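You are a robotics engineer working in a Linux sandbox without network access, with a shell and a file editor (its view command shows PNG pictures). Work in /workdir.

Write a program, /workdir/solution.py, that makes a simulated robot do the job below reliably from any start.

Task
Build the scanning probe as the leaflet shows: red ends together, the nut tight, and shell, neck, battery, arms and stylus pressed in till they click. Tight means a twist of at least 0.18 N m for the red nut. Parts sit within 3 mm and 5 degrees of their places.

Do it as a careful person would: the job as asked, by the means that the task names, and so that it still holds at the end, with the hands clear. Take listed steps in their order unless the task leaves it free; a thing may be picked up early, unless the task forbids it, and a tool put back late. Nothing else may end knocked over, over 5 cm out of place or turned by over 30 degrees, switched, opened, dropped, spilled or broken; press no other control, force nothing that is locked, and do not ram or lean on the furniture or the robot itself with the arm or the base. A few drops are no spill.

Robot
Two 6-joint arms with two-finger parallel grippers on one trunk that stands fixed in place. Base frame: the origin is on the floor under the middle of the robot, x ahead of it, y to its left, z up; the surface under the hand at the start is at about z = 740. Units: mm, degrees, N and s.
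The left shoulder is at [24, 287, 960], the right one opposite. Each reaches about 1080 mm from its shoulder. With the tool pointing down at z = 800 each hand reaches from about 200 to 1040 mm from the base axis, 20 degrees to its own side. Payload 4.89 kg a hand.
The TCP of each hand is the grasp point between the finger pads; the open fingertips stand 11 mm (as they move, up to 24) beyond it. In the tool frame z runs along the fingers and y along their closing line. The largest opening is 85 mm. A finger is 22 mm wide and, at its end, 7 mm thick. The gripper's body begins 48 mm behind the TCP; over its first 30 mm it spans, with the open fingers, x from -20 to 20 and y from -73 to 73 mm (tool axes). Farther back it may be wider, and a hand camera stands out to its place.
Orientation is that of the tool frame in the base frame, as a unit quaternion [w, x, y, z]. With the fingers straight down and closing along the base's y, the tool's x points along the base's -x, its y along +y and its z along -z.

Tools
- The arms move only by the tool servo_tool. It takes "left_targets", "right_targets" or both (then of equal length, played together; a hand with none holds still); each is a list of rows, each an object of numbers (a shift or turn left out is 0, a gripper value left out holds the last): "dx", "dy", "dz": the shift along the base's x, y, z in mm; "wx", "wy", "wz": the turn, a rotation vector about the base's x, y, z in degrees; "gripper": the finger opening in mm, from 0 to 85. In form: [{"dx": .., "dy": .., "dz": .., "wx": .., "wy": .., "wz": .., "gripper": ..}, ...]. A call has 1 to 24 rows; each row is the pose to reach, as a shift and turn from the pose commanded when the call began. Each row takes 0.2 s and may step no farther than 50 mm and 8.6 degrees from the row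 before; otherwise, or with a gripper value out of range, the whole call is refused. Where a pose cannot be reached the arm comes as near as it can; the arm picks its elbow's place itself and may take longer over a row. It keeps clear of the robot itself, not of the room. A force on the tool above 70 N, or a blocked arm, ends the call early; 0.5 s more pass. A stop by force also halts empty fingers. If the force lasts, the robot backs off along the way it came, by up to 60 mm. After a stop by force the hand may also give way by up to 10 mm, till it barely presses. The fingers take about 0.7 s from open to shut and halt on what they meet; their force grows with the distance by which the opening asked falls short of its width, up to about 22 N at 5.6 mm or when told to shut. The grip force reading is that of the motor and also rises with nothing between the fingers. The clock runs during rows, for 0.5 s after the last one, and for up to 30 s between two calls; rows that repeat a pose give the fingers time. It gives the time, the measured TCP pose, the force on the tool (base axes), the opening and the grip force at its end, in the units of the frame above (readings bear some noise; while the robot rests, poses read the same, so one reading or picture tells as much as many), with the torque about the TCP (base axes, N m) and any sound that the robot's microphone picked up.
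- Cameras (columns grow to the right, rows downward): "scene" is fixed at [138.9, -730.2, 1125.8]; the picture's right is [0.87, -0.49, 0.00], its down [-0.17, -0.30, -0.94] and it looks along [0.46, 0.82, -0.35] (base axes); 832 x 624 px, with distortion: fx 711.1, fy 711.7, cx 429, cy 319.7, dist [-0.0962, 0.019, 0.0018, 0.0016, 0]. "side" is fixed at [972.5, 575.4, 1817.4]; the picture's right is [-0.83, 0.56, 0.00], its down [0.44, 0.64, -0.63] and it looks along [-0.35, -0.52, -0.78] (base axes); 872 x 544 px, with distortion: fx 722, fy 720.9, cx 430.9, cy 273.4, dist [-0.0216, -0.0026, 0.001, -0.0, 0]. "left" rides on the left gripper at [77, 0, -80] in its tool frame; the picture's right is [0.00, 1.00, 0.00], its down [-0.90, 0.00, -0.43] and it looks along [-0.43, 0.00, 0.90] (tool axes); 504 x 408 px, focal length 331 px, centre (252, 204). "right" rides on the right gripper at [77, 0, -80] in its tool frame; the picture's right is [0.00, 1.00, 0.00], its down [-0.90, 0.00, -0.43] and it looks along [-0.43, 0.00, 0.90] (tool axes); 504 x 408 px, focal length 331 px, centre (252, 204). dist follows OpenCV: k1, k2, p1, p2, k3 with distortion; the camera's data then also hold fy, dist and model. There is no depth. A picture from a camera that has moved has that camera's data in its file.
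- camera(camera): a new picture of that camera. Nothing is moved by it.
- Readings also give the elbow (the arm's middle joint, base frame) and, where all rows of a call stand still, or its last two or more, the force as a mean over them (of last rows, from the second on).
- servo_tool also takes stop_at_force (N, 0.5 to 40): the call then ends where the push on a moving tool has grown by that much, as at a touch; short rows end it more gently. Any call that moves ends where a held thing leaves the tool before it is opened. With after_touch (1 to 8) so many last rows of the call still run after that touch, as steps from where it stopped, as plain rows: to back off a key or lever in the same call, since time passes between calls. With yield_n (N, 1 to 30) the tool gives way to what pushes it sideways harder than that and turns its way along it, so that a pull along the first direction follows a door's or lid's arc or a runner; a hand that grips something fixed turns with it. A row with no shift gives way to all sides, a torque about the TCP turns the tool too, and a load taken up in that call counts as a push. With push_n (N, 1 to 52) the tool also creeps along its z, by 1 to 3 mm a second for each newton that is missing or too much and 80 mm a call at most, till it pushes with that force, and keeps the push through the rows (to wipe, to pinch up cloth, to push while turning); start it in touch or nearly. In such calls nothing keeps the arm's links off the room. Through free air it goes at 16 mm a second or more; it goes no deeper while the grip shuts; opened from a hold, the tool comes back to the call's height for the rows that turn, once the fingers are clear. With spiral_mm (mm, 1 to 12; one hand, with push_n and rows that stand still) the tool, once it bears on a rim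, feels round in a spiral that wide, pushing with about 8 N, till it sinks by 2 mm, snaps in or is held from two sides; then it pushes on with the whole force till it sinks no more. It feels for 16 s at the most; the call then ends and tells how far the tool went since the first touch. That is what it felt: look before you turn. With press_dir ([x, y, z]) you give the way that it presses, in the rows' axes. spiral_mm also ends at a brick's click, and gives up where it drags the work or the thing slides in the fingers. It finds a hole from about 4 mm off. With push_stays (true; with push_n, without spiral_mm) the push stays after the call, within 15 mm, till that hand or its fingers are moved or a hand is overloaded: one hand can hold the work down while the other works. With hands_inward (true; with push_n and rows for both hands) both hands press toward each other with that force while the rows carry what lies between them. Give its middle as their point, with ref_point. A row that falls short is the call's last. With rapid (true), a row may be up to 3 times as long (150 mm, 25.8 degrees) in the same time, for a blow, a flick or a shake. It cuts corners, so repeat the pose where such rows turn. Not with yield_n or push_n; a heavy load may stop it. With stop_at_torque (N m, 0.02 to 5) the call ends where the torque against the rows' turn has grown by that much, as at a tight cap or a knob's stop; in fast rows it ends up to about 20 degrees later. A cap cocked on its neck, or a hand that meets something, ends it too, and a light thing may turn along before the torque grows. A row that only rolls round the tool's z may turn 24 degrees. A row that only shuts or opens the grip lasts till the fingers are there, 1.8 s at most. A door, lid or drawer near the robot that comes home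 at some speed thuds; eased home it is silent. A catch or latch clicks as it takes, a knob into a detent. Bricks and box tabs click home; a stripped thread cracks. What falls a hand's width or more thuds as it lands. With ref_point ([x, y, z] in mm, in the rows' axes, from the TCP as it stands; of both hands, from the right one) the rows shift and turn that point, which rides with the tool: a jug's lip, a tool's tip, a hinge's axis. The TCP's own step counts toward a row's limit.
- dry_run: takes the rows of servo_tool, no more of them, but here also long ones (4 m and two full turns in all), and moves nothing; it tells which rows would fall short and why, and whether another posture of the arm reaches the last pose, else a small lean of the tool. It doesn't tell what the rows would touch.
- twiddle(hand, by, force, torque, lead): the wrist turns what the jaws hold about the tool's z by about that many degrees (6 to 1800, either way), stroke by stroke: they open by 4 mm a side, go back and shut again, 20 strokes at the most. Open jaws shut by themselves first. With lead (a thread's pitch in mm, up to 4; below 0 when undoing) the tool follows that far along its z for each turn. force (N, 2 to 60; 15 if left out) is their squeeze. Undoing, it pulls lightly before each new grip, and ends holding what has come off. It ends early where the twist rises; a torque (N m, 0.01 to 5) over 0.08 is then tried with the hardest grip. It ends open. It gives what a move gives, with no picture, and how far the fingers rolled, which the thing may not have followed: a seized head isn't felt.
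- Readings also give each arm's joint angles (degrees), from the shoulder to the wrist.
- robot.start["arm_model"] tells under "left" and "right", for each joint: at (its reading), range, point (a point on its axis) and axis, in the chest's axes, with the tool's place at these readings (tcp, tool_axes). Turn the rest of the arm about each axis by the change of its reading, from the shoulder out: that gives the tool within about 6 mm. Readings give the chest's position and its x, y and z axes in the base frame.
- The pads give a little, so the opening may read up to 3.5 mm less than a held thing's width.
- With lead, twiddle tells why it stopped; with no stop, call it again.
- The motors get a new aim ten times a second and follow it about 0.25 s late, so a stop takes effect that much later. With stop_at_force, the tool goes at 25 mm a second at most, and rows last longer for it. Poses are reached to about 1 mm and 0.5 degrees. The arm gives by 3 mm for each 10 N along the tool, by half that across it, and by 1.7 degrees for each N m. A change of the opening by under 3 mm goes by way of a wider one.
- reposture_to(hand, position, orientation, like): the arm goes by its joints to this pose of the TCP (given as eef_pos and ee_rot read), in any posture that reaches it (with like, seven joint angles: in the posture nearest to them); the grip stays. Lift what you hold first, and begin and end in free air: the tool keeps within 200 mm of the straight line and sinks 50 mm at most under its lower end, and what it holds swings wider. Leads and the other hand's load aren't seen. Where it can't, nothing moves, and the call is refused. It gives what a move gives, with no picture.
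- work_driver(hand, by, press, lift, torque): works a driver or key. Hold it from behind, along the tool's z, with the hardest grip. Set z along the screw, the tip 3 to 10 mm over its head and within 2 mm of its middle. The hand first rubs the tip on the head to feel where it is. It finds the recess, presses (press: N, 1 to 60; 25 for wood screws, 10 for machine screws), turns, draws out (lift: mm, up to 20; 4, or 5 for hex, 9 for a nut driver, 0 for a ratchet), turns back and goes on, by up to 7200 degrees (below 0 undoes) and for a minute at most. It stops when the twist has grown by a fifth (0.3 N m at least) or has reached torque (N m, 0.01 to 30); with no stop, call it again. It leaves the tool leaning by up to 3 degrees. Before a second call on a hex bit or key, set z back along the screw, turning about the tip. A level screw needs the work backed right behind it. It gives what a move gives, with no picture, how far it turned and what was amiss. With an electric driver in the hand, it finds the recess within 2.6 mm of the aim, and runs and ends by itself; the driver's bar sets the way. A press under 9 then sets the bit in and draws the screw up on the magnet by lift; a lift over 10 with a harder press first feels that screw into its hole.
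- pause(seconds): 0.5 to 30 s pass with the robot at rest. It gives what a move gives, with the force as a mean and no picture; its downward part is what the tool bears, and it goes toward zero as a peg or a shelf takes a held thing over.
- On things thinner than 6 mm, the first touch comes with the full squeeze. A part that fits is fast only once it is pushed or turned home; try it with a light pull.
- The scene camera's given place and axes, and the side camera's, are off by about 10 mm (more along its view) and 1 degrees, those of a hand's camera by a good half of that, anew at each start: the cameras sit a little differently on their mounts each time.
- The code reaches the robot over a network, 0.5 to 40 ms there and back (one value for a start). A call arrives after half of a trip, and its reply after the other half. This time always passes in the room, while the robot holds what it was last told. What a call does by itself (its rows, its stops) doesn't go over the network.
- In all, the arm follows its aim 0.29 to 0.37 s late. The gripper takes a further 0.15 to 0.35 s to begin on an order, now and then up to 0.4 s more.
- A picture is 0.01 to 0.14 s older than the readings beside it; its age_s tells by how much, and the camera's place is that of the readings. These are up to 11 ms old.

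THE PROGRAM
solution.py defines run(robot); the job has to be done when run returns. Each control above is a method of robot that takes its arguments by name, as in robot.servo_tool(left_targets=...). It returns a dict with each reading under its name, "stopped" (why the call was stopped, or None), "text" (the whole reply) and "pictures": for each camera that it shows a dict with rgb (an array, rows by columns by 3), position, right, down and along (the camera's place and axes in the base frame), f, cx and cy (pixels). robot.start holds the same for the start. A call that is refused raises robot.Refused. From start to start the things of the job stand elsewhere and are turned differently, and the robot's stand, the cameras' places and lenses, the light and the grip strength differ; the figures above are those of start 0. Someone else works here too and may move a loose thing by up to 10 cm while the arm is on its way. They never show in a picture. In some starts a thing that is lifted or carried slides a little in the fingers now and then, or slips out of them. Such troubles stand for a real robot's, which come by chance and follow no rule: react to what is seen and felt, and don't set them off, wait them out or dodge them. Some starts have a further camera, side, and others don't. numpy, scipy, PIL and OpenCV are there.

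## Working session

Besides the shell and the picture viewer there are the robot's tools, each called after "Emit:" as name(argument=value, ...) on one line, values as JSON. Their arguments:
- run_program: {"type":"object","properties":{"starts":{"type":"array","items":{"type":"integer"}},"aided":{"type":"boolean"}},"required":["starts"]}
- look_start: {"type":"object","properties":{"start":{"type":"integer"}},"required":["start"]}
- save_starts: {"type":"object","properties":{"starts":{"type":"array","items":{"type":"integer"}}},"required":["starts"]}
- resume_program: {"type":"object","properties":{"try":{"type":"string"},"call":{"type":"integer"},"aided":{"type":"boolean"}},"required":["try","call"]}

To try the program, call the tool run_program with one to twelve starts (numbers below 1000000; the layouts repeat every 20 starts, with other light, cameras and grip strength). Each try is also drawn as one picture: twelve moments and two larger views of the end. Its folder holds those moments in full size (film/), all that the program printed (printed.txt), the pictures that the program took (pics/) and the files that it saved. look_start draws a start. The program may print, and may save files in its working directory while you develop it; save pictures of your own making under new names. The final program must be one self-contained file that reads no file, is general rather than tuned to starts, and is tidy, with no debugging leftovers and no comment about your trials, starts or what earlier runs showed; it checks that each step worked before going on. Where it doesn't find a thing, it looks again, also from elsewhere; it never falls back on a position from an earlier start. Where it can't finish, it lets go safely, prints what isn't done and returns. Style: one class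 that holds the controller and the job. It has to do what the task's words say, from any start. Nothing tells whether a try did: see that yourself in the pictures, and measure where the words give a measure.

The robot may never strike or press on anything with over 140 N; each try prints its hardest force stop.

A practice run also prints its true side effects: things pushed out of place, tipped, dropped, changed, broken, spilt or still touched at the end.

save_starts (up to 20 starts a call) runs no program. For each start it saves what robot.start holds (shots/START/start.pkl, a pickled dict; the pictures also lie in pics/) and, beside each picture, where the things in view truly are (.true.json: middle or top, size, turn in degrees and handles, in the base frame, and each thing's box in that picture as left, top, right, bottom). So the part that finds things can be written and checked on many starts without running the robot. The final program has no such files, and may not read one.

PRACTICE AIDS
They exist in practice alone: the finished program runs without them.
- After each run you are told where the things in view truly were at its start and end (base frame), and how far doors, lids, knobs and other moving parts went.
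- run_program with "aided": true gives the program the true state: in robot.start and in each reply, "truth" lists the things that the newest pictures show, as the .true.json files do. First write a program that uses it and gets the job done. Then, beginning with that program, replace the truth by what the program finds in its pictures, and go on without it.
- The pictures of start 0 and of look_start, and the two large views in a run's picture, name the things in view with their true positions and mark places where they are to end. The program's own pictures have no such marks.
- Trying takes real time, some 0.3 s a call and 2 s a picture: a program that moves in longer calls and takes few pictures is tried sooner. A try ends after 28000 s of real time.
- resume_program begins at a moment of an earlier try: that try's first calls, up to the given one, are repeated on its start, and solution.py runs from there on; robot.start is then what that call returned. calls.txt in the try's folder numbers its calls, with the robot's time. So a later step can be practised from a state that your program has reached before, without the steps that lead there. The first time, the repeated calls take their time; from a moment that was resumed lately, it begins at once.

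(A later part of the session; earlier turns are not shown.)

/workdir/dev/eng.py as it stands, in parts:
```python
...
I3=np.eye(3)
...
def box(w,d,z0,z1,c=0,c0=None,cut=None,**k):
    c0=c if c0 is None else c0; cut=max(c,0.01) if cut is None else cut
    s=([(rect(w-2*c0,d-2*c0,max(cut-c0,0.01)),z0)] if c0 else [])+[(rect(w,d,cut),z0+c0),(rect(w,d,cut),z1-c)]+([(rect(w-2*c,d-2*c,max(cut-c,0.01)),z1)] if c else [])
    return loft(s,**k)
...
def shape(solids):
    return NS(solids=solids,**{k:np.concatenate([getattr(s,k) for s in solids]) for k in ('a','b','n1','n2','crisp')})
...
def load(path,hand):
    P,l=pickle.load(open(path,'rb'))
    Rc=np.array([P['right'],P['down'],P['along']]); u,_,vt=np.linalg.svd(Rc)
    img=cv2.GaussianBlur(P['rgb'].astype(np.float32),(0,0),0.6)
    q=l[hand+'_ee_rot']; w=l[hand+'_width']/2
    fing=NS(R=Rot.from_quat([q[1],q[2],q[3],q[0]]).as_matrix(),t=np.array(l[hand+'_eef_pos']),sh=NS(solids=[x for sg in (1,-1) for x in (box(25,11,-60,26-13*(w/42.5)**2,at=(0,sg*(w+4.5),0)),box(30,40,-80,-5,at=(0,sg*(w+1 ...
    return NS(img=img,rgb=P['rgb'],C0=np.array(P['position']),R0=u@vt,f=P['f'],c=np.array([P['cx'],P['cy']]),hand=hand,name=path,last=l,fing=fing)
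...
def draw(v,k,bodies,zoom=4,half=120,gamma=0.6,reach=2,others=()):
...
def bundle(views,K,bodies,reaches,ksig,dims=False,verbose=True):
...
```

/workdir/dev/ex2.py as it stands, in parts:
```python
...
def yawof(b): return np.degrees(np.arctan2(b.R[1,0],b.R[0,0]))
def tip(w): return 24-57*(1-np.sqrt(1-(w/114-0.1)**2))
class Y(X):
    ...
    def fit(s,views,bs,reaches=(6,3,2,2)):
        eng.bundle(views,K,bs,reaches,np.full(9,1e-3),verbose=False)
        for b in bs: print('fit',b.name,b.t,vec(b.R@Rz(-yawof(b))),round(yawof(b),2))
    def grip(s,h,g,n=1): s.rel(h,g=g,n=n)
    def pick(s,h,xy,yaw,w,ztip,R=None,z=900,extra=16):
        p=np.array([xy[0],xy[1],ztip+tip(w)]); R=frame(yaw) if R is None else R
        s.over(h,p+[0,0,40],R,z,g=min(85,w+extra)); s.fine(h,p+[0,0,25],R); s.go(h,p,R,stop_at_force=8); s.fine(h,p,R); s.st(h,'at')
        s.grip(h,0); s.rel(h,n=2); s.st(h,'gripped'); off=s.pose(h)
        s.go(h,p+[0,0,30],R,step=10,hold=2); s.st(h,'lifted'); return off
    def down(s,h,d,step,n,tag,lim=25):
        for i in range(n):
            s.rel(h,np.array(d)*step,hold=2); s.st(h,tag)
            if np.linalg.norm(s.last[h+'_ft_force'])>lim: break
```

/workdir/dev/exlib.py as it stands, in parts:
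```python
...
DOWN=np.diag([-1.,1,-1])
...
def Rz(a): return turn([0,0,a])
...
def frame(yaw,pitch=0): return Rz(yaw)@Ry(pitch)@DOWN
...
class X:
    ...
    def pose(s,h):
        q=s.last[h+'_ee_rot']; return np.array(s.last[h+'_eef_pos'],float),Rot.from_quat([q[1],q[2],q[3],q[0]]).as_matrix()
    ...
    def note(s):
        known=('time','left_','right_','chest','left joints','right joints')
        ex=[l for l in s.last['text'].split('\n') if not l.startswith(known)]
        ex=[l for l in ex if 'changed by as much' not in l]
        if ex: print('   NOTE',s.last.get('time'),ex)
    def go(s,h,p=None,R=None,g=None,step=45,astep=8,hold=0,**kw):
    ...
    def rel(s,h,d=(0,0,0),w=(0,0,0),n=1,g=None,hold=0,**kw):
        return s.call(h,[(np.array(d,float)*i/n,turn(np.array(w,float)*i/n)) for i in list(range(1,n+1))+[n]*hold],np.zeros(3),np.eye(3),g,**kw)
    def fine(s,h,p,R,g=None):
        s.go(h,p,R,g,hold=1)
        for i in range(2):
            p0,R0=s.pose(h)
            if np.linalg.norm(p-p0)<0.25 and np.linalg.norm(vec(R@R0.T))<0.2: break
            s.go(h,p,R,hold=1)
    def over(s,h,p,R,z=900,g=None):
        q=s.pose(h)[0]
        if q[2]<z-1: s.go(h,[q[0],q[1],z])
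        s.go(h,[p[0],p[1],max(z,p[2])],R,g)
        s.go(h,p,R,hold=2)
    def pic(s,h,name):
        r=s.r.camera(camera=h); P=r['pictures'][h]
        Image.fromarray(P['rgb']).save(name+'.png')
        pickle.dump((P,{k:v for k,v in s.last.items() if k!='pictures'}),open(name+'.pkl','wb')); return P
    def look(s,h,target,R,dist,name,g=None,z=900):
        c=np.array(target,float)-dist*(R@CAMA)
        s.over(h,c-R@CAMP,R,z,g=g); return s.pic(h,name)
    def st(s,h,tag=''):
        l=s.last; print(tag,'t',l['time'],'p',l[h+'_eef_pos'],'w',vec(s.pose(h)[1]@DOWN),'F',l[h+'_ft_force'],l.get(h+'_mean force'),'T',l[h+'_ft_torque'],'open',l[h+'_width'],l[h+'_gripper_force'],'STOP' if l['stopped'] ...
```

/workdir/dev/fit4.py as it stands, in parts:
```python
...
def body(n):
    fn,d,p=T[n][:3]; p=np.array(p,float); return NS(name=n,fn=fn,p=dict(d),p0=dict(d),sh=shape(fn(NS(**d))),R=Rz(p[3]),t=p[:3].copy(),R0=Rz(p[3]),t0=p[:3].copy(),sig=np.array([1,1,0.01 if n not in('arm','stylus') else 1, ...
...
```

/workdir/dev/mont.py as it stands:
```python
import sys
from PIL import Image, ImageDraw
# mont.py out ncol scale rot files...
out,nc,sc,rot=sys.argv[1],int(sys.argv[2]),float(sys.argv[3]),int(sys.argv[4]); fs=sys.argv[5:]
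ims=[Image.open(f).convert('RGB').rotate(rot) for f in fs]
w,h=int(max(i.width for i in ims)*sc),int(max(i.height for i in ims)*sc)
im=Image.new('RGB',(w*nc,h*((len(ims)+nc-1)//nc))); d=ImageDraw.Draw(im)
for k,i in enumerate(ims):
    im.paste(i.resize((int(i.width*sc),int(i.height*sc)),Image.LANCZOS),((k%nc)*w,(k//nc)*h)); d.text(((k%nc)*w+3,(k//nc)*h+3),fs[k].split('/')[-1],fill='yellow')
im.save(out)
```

View /tmp/m.png

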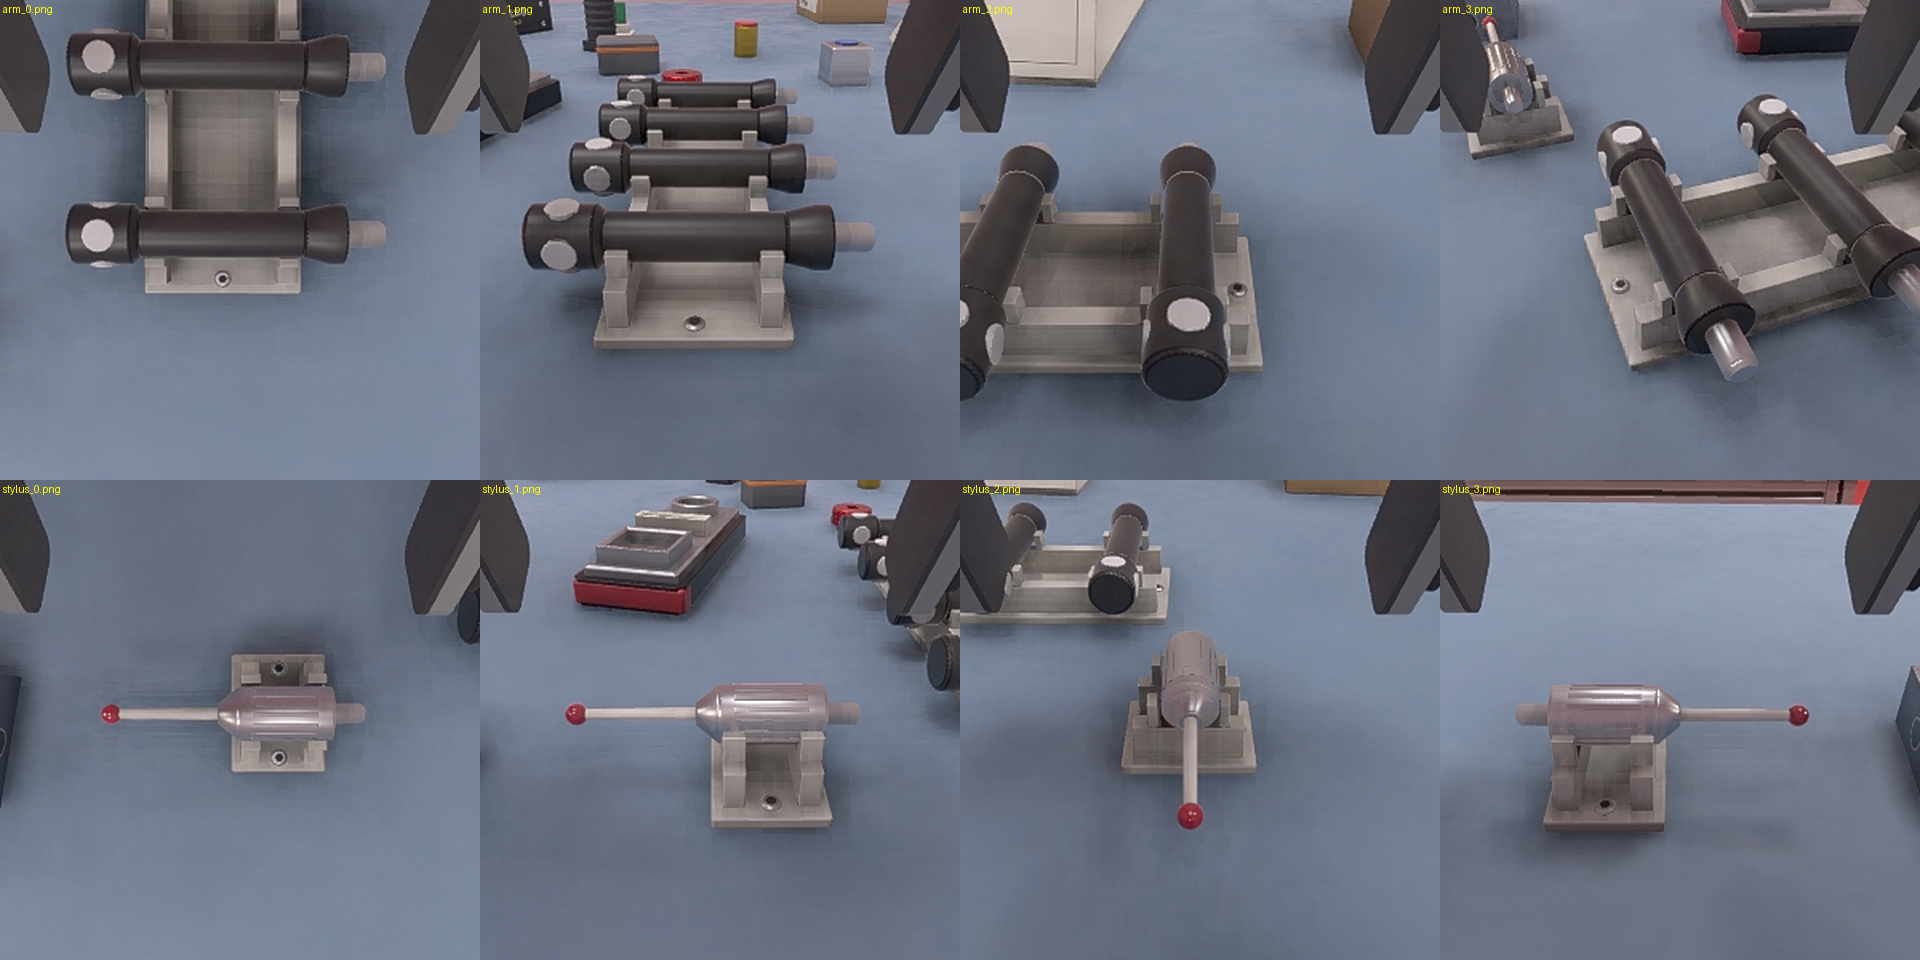

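```bash
cd /workdir/dev; cat > fit5.py <<'EOF'
from eng import *
import fit4, ex2
K,D=pickle.load(open('dims.pkl','rb'))
R4=fit4.R4
def cradle(p): return [box(p.pw,p.pl,0,p.ph,crisp=[1],at=(p.px,0,0))]+[box(p.t,p.sl,p.ph,p.sh,at=(x,0,0),crisp=[1]) for x in (p.x1,p.x2)]+[box(p.t,p.pt,p.sh,p.top,at=(x,y*p.y,0),crisp=[1]) for x in (p.x1,p.x2) for y in (1,-1)]
def rack(p): return [box(p.pw,p.pl,0,p.ph,crisp=[1],at=(p.px,75,0))]+[box(p.t,p.sl,p.ph,p.sh,at=(x,75,0),crisp=[1]) for x in (p.x1,p.x2)]+[box(p.t,p.pt,p.sh,p.top,at=(x,y*p.y+k*p.pitch,0),crisp=[1]) for x in (p.x1,p.x2) for y in (1,-1) for k in range(2)]
for n,fn,d in (('stylus',cradle,dict(pw=30,pl=38,ph=4,px=-24,t=6,sl=31,sh=16,x1=-14,x2=-33,pt=3,top=23,y=10.2)),('arm',rack,dict(pw=50,pl=190,ph=4,px=-46,t=6,sl=183,sh=16,x1=-28,x2=-65,pt=3,top=23,y=9,pitch=50))):
    _,R,t=D[n]; o=ex2.body(n,t,R,(.01,)*6); o.p0=dict(o.p)
    b=NS(name='c',fn=fn,p=dict(d),p0=dict(d),sh=shape(fn(NS(**d))),R=I3,R0=I3,t=np.r_[t[:2],740.],t0=np.r_[t[:2],740.],sig=np.full(6,.01))
    vs=[load(f,'right') for f in sorted(glob.glob(R4+n+'_[0-4].pkl'))]
    bundle(vs,K,[b,o],(3,3,2,2,2),np.full(9,1e-3),True,False)
    print(n,t,' '.join(f'{a}={x:.2f}' for a,x in b.p.items()))
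    cv2.imwrite(f'/tmp/c_{n}.png',np.hstack([draw(v,K['right'],[b],5,60,others=[o]) for v in vs[:3]])[...,::-1])
EOF
python3 fit5.py; python3 mont.py /tmp/m.png 1 1 0 /tmp/c_stylus.png /tmp/c_arm.png
```

```text
stylus [ 573.19 -335.54  764.25] pw=31.40 pl=38.80 ph=3.27 px=-24.01 t=5.54 sl=30.83 sh=15.85 x1=-13.82 x2=-33.77 pt=3.56 top=24.20 y=10.10
arm [ 696.91 -305.82  763.52] pw=48.88 pl=188.96 ph=4.25 px=-46.10 t=5.68 sl=181.05 sh=16.13 x1=-27.42 x2=-65.62 pt=2.65 top=23.14 y=8.71 pitch=50.48
```

View /tmp/m.png

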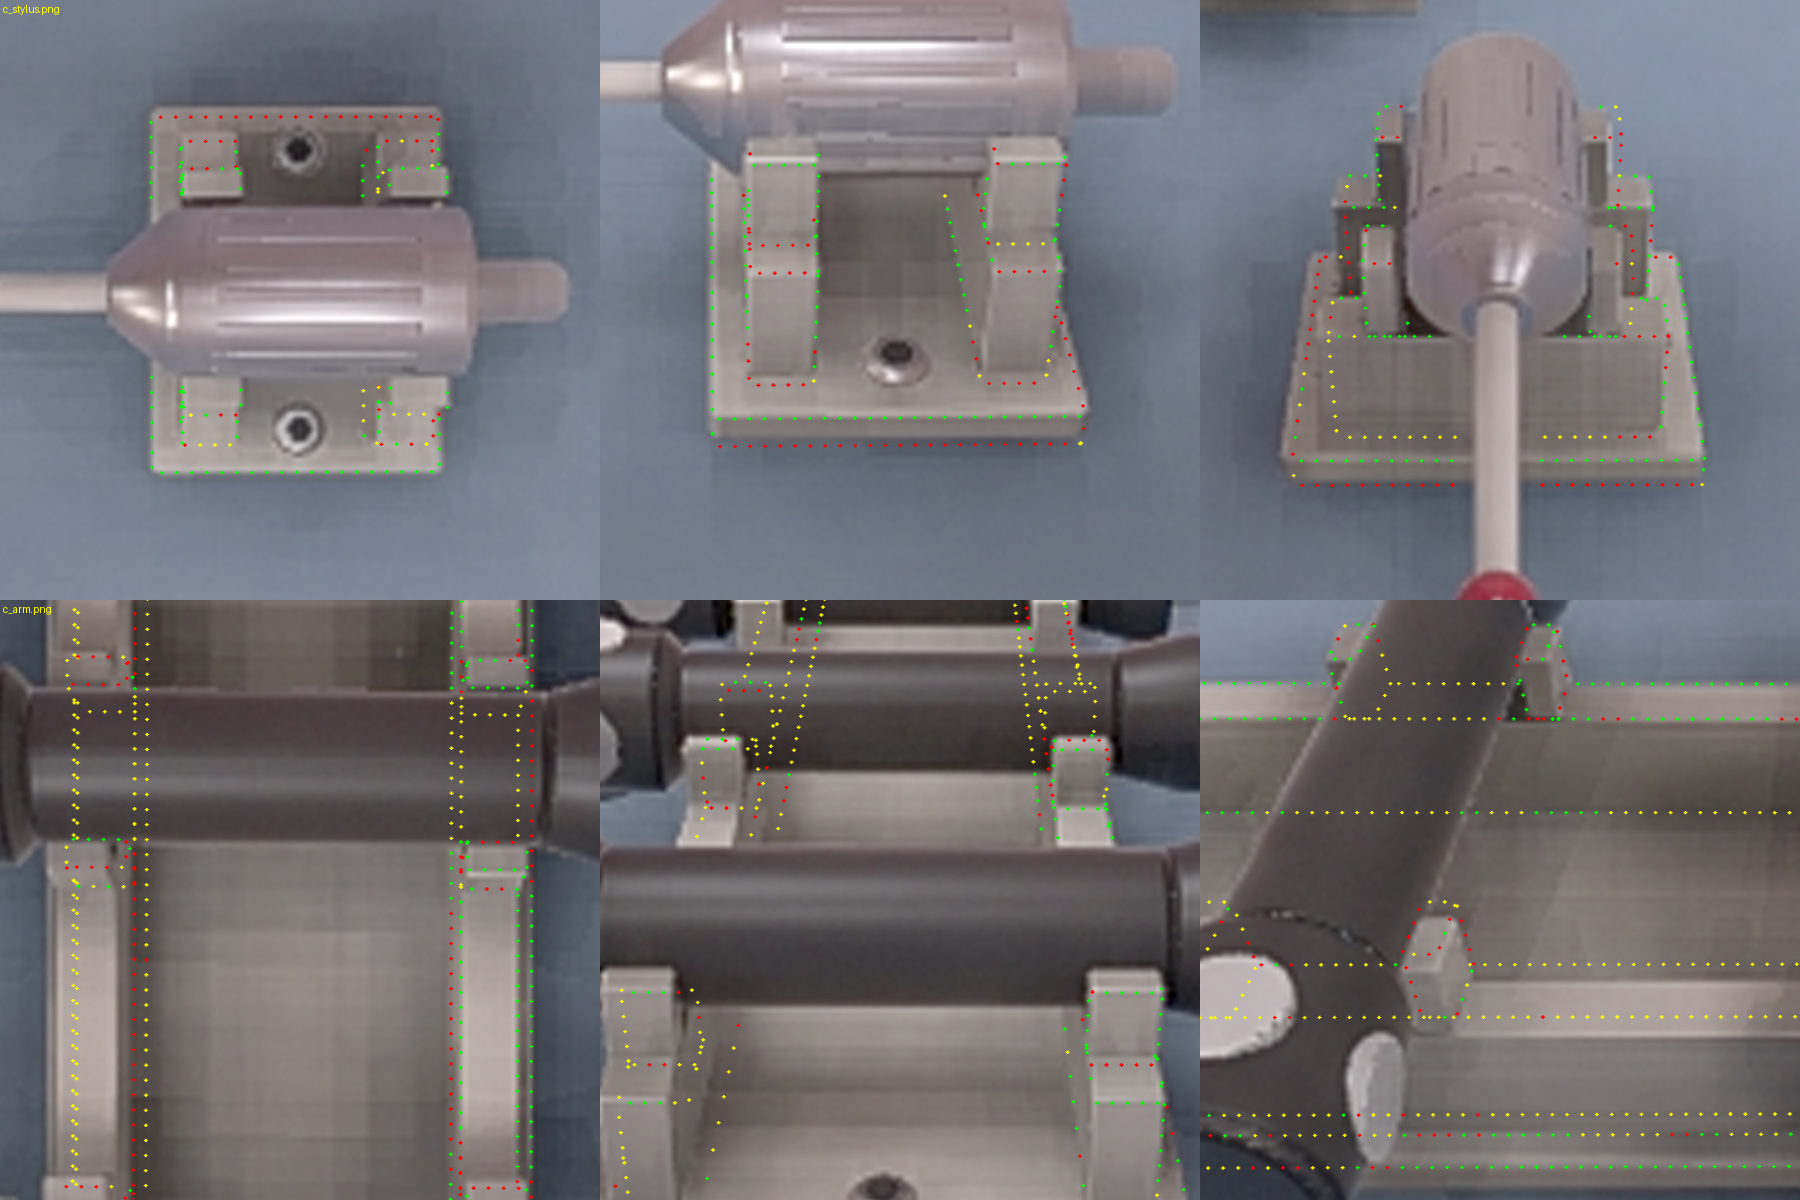

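```bash
cd /workdir
sed -i "s/if 'changed by as much' not in l/if 'changed by as much' not in l and 'stops so far' not in l/" dev/exlib.py
cat > solution.py <<'EOF'
import sys; sys.path.insert(0,'/workdir/dev')
from ex2 import *
def run(robot):
    x=Y(robot); L,Rr='left','right'
    x.go(L,[550,450,1000],DOWN)
    x.pick(Rr,(512.42,-147.21),74.77,56,743)
    x.over(Rr,[420,-20,768],frame(90),830); x.go(Rr,[420,-20,758],stop_at_force=4); x.st(Rr,'set'); x.grip(Rr,75)
    b=body('base',[420,-20,740],-90)
    x.look(Rr,[420,-20,760],frame(0,15),180,'b0',g=85,z=830); vs=[eng.load('b0.pkl',Rr)]; x.fit(vs,[b])
    x.look(Rr,[420,-20,760],frame(90,0),180,'b1',z=830); vs+=[eng.load('b1.pkl',Rr)]; x.fit(vs,[b]); by=yawof(b)
    x.over(Rr,[500,-300,950],DOWN)
    def put(h,name,lx,yaw,w,tipup,zseat,depth,z=900):
        p=b.t+b.R@[lx,0,0]; p[2]=740+zseat+tipup+tip(w); R=frame(yaw)
        x.over(h,p+[0,0,depth+15],R,z=z); x.fine(h,p+[0,0,depth+3],R); x.st(h,name+' above, aim '+str(p))
        x.go(h,p-[0,0,4],R,step=2,stop_at_force=6); x.st(h,'down'); return p,R
    x.pick(L,(539.48,201.22),0,4,757); p,R=put(L,'board',0,by+90,4,13,21,9); x.grip(L,20); x.go(L,p+[0,0,60])
    x.pick(L,(683.42,83.98),0,22,752); p,R=put(L,'laser',-43,by,22,12,21,7); x.grip(L,40); x.go(L,p+[0,0,60])
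    x.pick(L,(752.18,-20.46),-82.9,30,752); p,R=put(L,'cam',42.5,by,30,12,21,7); x.grip(L,48); x.go(L,p+[0,0,60])
    x.pick(L,(403.44,195.33),-119.94,56,755); p,R=put(L,'shell',0,by,56,15,16,40)
    x.grip(L,75); x.go(L,p+[0,0,80])
    x.pick(L,(584.82,14.79),10.38,34,750); p,R=put(L,'battery',35,by,34,10,60,6)
    x.down(L,[0,0,-1],1.5,8,'press',14); x.rel(L,(0,0,6)); x.st(L,'back'); x.down(L,[0,0,1],1,4,'pull',6); x.grip(L,50); x.go(L,p+[0,0,80])
    x.pick(L,(546.5,109.21),60.05-90,10.5,806,z=960); p,R=put(L,'neck',-32.6,by,10.5,66,60,7,z=960)
    x.down(L,[0,0,-1],1.5,8,'press',14); x.rel(L,(0,0,6)); x.st(L,'back'); x.down(L,[0,0,1],1.5,5,'pull',9); x.go(L,p); x.grip(L,30); x.go(L,p+[0,0,80])
    x.over(L,[500,300,1000],DOWN,z=1000)
    x.pick(Rr,(434.86,-341.22),170.93-90,46,745); p,R=put(Rr,'hub',-32.6,by+180,46,5,124,36,z=960)
    x.grip(Rr,64); x.go(Rr,p+[0,0,60])
    x.pick(Rr,(632.44,-66.45),0,27,745.5,z=960)
    p=b.t+b.R@[-32.6,0,0]; p[2]=886+5.5+tip(27); R=frame(195)
    x.over(Rr,p+[0,0,30],R,z=960); x.fine(Rr,p+[0,0,18],R); x.pic(Rr,'nut_above'); x.go(Rr,p-[0,0,4],R,step=2,stop_at_force=4); x.st(Rr,'nut down, seat '+str(p))
    for i in range(14):
        x.rel(Rr,w=(0,0,-170),n=9,push_n=4,stop_at_torque=0.1); x.st(Rr,'turn a'); stop=x.last['stopped']
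        if not stop: x.rel(Rr,w=(0,0,-130),n=7,push_n=4,stop_at_torque=0.1); x.st(Rr,'turn b'); stop=x.last['stopped']
        if stop: print(x.last['text']); break
        x.grip(Rr,37); q=x.pose(Rr)[0]; x.go(Rr,[p[0],p[1],q[2]],R,astep=8); x.pic(Rr,'nut_%d'%i); x.grip(Rr,0)
    x.rel(Rr,n=3,push_n=15); x.st(Rr,'pushed')
    for i in range(12):
        x.rel(Rr,w=(0,0,-3),n=1,hold=3,push_n=15); x.st(Rr,'tighten')
        if abs(x.last[Rr+'_ft_torque'][2])>0.27: break
    x.grip(Rr,45); x.go(Rr,p+[0,0,80])
    x.look(Rr,[420,11,860],frame(90,-20),170,'nut_on',g=85,z=960)
    sh=body('shell',b.t+[0,0,16],by,(3,3,.3,.01,.01,5)); hb=body('hub',np.r_[p[:2],864.3],by,(3,3,.3,.01,.01,5)); bt=body('battery',b.t+b.R@[35,0,60],by); nt=body('nut',np.r_[p[:2],886],0)
    x.fit([eng.load('nut_on.pkl',Rr)],[sh,hb,bt,nt],(10,6,3,2,2))
    x.over(Rr,[500,-300,980],DOWN,z=980)
    pn=np.r_[hb.t[:2],886+5.5+tip(27)]; hy=yawof(hb)
    x.over(L,pn+[0,0,30],frame(-60),z=980,g=45); x.fine(L,pn,frame(-60)); x.grip(L,0); x.st(L,'holds nut')
    def side(tipw,w,cx,d,name,face,dirn):
        Rg=frame(0,-30); pg=np.array(tipw)+[cx,0,-d]-tip(w)*Rg[:,2]-11*Rg[:,0]
        x.over(Rr,pg+[0,0,40],Rg,z=900,g=w+12); x.fine(Rr,pg+[0,0,20],Rg); x.go(Rr,pg,Rg,step=4,stop_at_force=6); x.st(Rr,name+' at '+str(pg)); x.fine(Rr,pg,Rg); x.pic(Rr,name+'_at')
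        x.grip(Rr,0); x.rel(Rr,n=2); x.st(Rr,'gripped'); q,Q=x.pose(Rr)
        off=Q.T@(np.array(tipw)-q); off[1]=0; RR=Q.T
        x.go(Rr,q+[0,0,25],Q,step=5,stop_at_force=8); x.st(Rr,'lifted'); x.go(Rr,q+[0,0,60],Q,hold=2); x.pic(Rr,name+'_held')
        face,dirn=face(),dirn()
        Rt=Rz(dirn)@RR.T; u=Rz(dirn)@[1,0,0]; pt=face-Rt@off
        x.over(Rr,pt-60*u+[0,0,0],Rt,z=900); x.pic(Rr,name+'_far'); x.go(Rr,pt-12*u,Rt); x.fine(Rr,pt-3*u,Rt); x.st(Rr,'before '+str(pt)); x.pic(Rr,name+'_near'); x.pic(L,name+'_nearL')
        x.go(Rr,pt+15*u,Rt,step=2,stop_at_force=3); x.st(Rr,'in'); print('  depth',(x.pose(Rr)[0]-pt)@u)
        for i in range(12):
            x.rel(Rr,u*1.5,hold=2); x.st(Rr,'push'); print('  depth',(x.pose(Rr)[0]-pt)@u,x.last['left_ft_force'],x.last['left_ft_torque'])
            if np.linalg.norm(x.last[Rr+'_ft_force'])>13: break
        x.pic(Rr,name+'_in'); x.pic(L,name+'_inL')
        for i in range(6):
            x.rel(Rr,-u*1.5,hold=2); x.st(Rr,'pull'); print('  depth',(x.pose(Rr)[0]-pt)@u)
            if np.array(x.last[Rr+'_ft_force'])@u>4: break
        x.rel(Rr,u*1.5); x.grip(Rr,w+22); q=x.pose(Rr)[0]; x.go(Rr,q-35*Rt[:,2]); x.go(Rr,q-90*u+[0,0,60])
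    for k in range(4):
        dirn=hy+180
        side((696.9,-305.8+50.3*k,763.3),13.5,-52.7,13,'arm%d'%k,lambda: hb.t+[0,0,10.8]-23*(Rz(dirn)@[1,0,0]),lambda: dirn)
        x.over(Rr,[500,-300,950],frame(45,-20),z=950)
        x.grip(L,40); x.go(L,pn,frame(30)); x.fine(L,pn,frame(30)); x.grip(L,0)
        for j in range(3): x.rel(L,w=(0,0,-30),n=5,hold=1); x.st(L,'rotate')
        x.look(Rr,[420,-30,860],frame(90,-30),190,'rot%d'%k,g=85,z=950)
        hb=body('hub',hb.t,hy,(3,3,.3,.01,.01,5)); x.fit([eng.load('rot%d.pkl'%k,Rr)],[hb],(10,6,3,2,2)); hy=yawof(hb)
    sh=body('shell',hb.t+hb.R@[32.6,0,-108],hy); x.look(Rr,[420,-100,780],frame(90,-25),170,'nose',g=85,z=900); x.fit([eng.load('nose.pkl',Rr)],[sh],(10,6,3,2,2))
    side((573.2,-335.5,764.2),16,-26.6,4.5,'stylus',lambda: sh.t+sh.R@[85.5,0,21],lambda: yawof(sh)+180)
    x.grip(L,50); x.go(L,pn+[0,0,100])
EOF
```

```text
(no output)
```

Emit:
run_program(starts=[0])

```text
start 0: the program ran to its end; ended at 857 s after 601 calls; force stops 0; side effects: none; picture: runs/008_start0/film.png
truly, at the start (base frame, mm): scanner base middle [513.0, -147.0, 755.0], turned -105.0 degrees; laser module middle [684.0, 84.0, 755.0], turned 137.0 degrees; camera module middle [753.0, -20.0, 755.0], turned -173.0 degrees; circuit board middle [540.0, 202.0, 759.0], turned -90.0 degrees; target hub middle [435.0, -341.0, 751.0], turned 171.0 degrees; scanner shell middle [400.0, 189.0, 765.0], turned -120.0 degrees; scanner neck middle [547.0, 110.0, 790.0], turned 60.0 degrees; grey battery middle [585.0, 15.0, 753.0], turned 10.0 degrees; red nut middle [633.0, -66.0, 748.0], turned -150.0 degrees; probe stylus middle [534.0, -336.0, 764.0], turned -90.0 degrees; target arm middle [652.0,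 -155.0, 763.0], turned -90.0 degrees; target arm middle [652.0, -205.0, 763.0], turned -90.0 degrees; target arm middle [652.0, -256.0, 763.0], turned -90.0 degrees; target arm middle [652.0, -306.0, 763.0], turned -90.0 degrees; module carton middle [850.0, -470.0, 770.0], turned -95.0 degrees; scanner leaflet middle [916.0, -57.0, 873.0], turned -95.0 degrees
truly, at the end (base frame, mm): scanner base middle [421.0, -4.0, 755.0], turned -88.0 degrees; laser module middle [419.0, 39.0, 776.0], turned 47.0 degrees; camera module middle [422.0, -46.0, 776.0], turned -178.0 degrees; circuit board middle [420.0, -4.0, 777.0], turned -88.0 degrees; target hub middle [440.0, 143.0, 763.0], turned 162.0 degrees; scanner shell middle [421.0, -12.0, 782.0], turned -87.0 degrees; scanner neck middle [488.0, -26.0, 754.0], turned 21.0 degrees; grey battery middle [422.0, -39.0, 812.0], turned -87.0 degrees; red nut middle [346.0, 195.0, 748.0], turned -115.0 degrees; probe stylus middle [436.0, -134.0, 748.0], turned -179.0 degrees; target arm middle [349.0, -323.0, 749.0], turned -77.0 degrees; target arm middle [321.0, 9.0, 749.0], turned 8.0 degrees; target arm middle [475.0, -105.0, 749.0], turned -174.0 degrees; target arm middle [349.0, -373.0, 749.0], turned -82.0 degrees
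6.038495757101376 [-0.4, 0.3, 0.5] [0.03, 0.0, -0.04]
push t 834.4 p [427.2, -127.8, 798.7] w [ 23.79 -22.76  90.51] F [-0.2, -5.0, 0.4] [0.06, -4.64, 0.1] T [-0.1, -0.01, -0.01] open 16.2 21.7 
  depth 8.113400593364975 [-0.3, -0.6, 0.5] [-0.01, -0.01, -0.02]
push t 835.7 p [426.8, -127.0, 798.6] w [ 23.79 -22.76  90.51] F [-0.8, -5.1, 1.1] [0.05, -5.0, 0.36] T [-0.09, 0.01, 0.03] open 16.2 21.5 
  depth 8.934132018815703 [-0.3, 0.5, 0.1] [0.01, 0.03, -0.01]
push t 837.0 p [426.8, -124.9, 798.7] w [ 23.79 -22.76  90.51] F [0.3, -4.8, 0.1] [0.23, -4.75, -0.05] T [-0.12, -0.03, 0.01] open 16.2 21.8 
  depth 11.030972070401928 [0.1, -0.9, -0.8] [0.01, 0.03, 0.0]
push t 838.2 p [426.4, -124.1, 798.7] w [ 23.79 -22.76  90.51] F [0.2, -5.4, 0.3] [0.06, -5.33, 0.11] T [-0.1, -0.01, 0.0] open 16.2 21.9 
  depth 11.851703495852673 [0.0, -0.2, 0.3] [0.0, -0.01, -0.01]
push t 839.5 p [426.7, -122.3, 798.4] w [ 23.79 -22.76  90.51] F [-0.6, -4.8, 0.1] [0.42, -4.88, 0.09] T [-0.12, 0.02, 0.01] open 16.2 21.8 
  depth 13.632543557148885 [-0.1, -0.5, -0.2] [-0.02, 0.02, -0.01]
push t 840.8 p [426.0, -120.0, 798.4] w [ 23.79 -22.76  90.51] F [-0.2, -4.4, -0.3] [0.32, -4.54, -0.02] T [-0.09, 0.01, -0.01] open 16.2 22.3 
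  depth 15.967469288081762 [0.0, -0.3, 0.3] [0.02, 0.04, -0.01]
push t 842.0 p [425.7, -119.2, 798.9] w [ 23.79 -22.76  90.51] F [0.2, -3.9, -0.7] [0.34, -4.3, -0.67] T [-0.08, 0.01, -0.01] open 16.2 21.9 
  depth 16.782716909701833 [0.2, -0.7, -0.7] [0.06, 0.03, -0.03]
pull t 843.7 p [426.6, -119.6, 799.0] w [ 23.91 -22.88  90.49] F [-0.4, 0.5, 0.4] [-0.22, -0.06, -0.41] T [0.0, -0.04, 0.0] open 16.2 21.9 
  depth 16.333964570161847
pull t 845.0 p [426.0, -120.3, 798.8] w [ 23.91 -22.88  90.49] F [-0.2, -0.2, -0.6] [-0.39, -0.11, -0.41] T [0.0, 0.02, 0.01] open 16.2 21.7 
  depth 15.667920709283733
pull t 846.3 p [426.4, -121.6, 798.7] w [ 23.91 -22.88  90.49] F [-1.0, -1.2, -0.6] [0.01, -0.12, -0.57] T [0.01, -0.03, -0.01] open 16.2 21.5 
  depth 14.34794165250295
pull t 847.5 p [426.1, -124.0, 798.6] w [ 23.91 -22.88  90.49] F [-0.7, 0.4, 0.1] [0.03, 0.0, -0.01] T [-0.04, -0.01, 0.0] open 16.2 21.9 
  depth 11.968004433610659
pull t 848.8 p [426.4, -125.3, 798.6] w [ 23.91 -22.88  90.49] F [0.1, 0.1, 0.2] [0.13, 0.28, -0.42] T [-0.02, -0.03, 0.01] open 16.2 21.9 
  depth 10.653509180660539
pull t 850.1 p [427.0, -126.7, 798.2] w [ 23.91 -22.88  90.49] F [0.2, 0.5, -0.6] [-0.26, 0.01, -0.26] T [0.02, 0.03, 0.03] open 16.2 22.0 
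  depth 9.222712989952411
```

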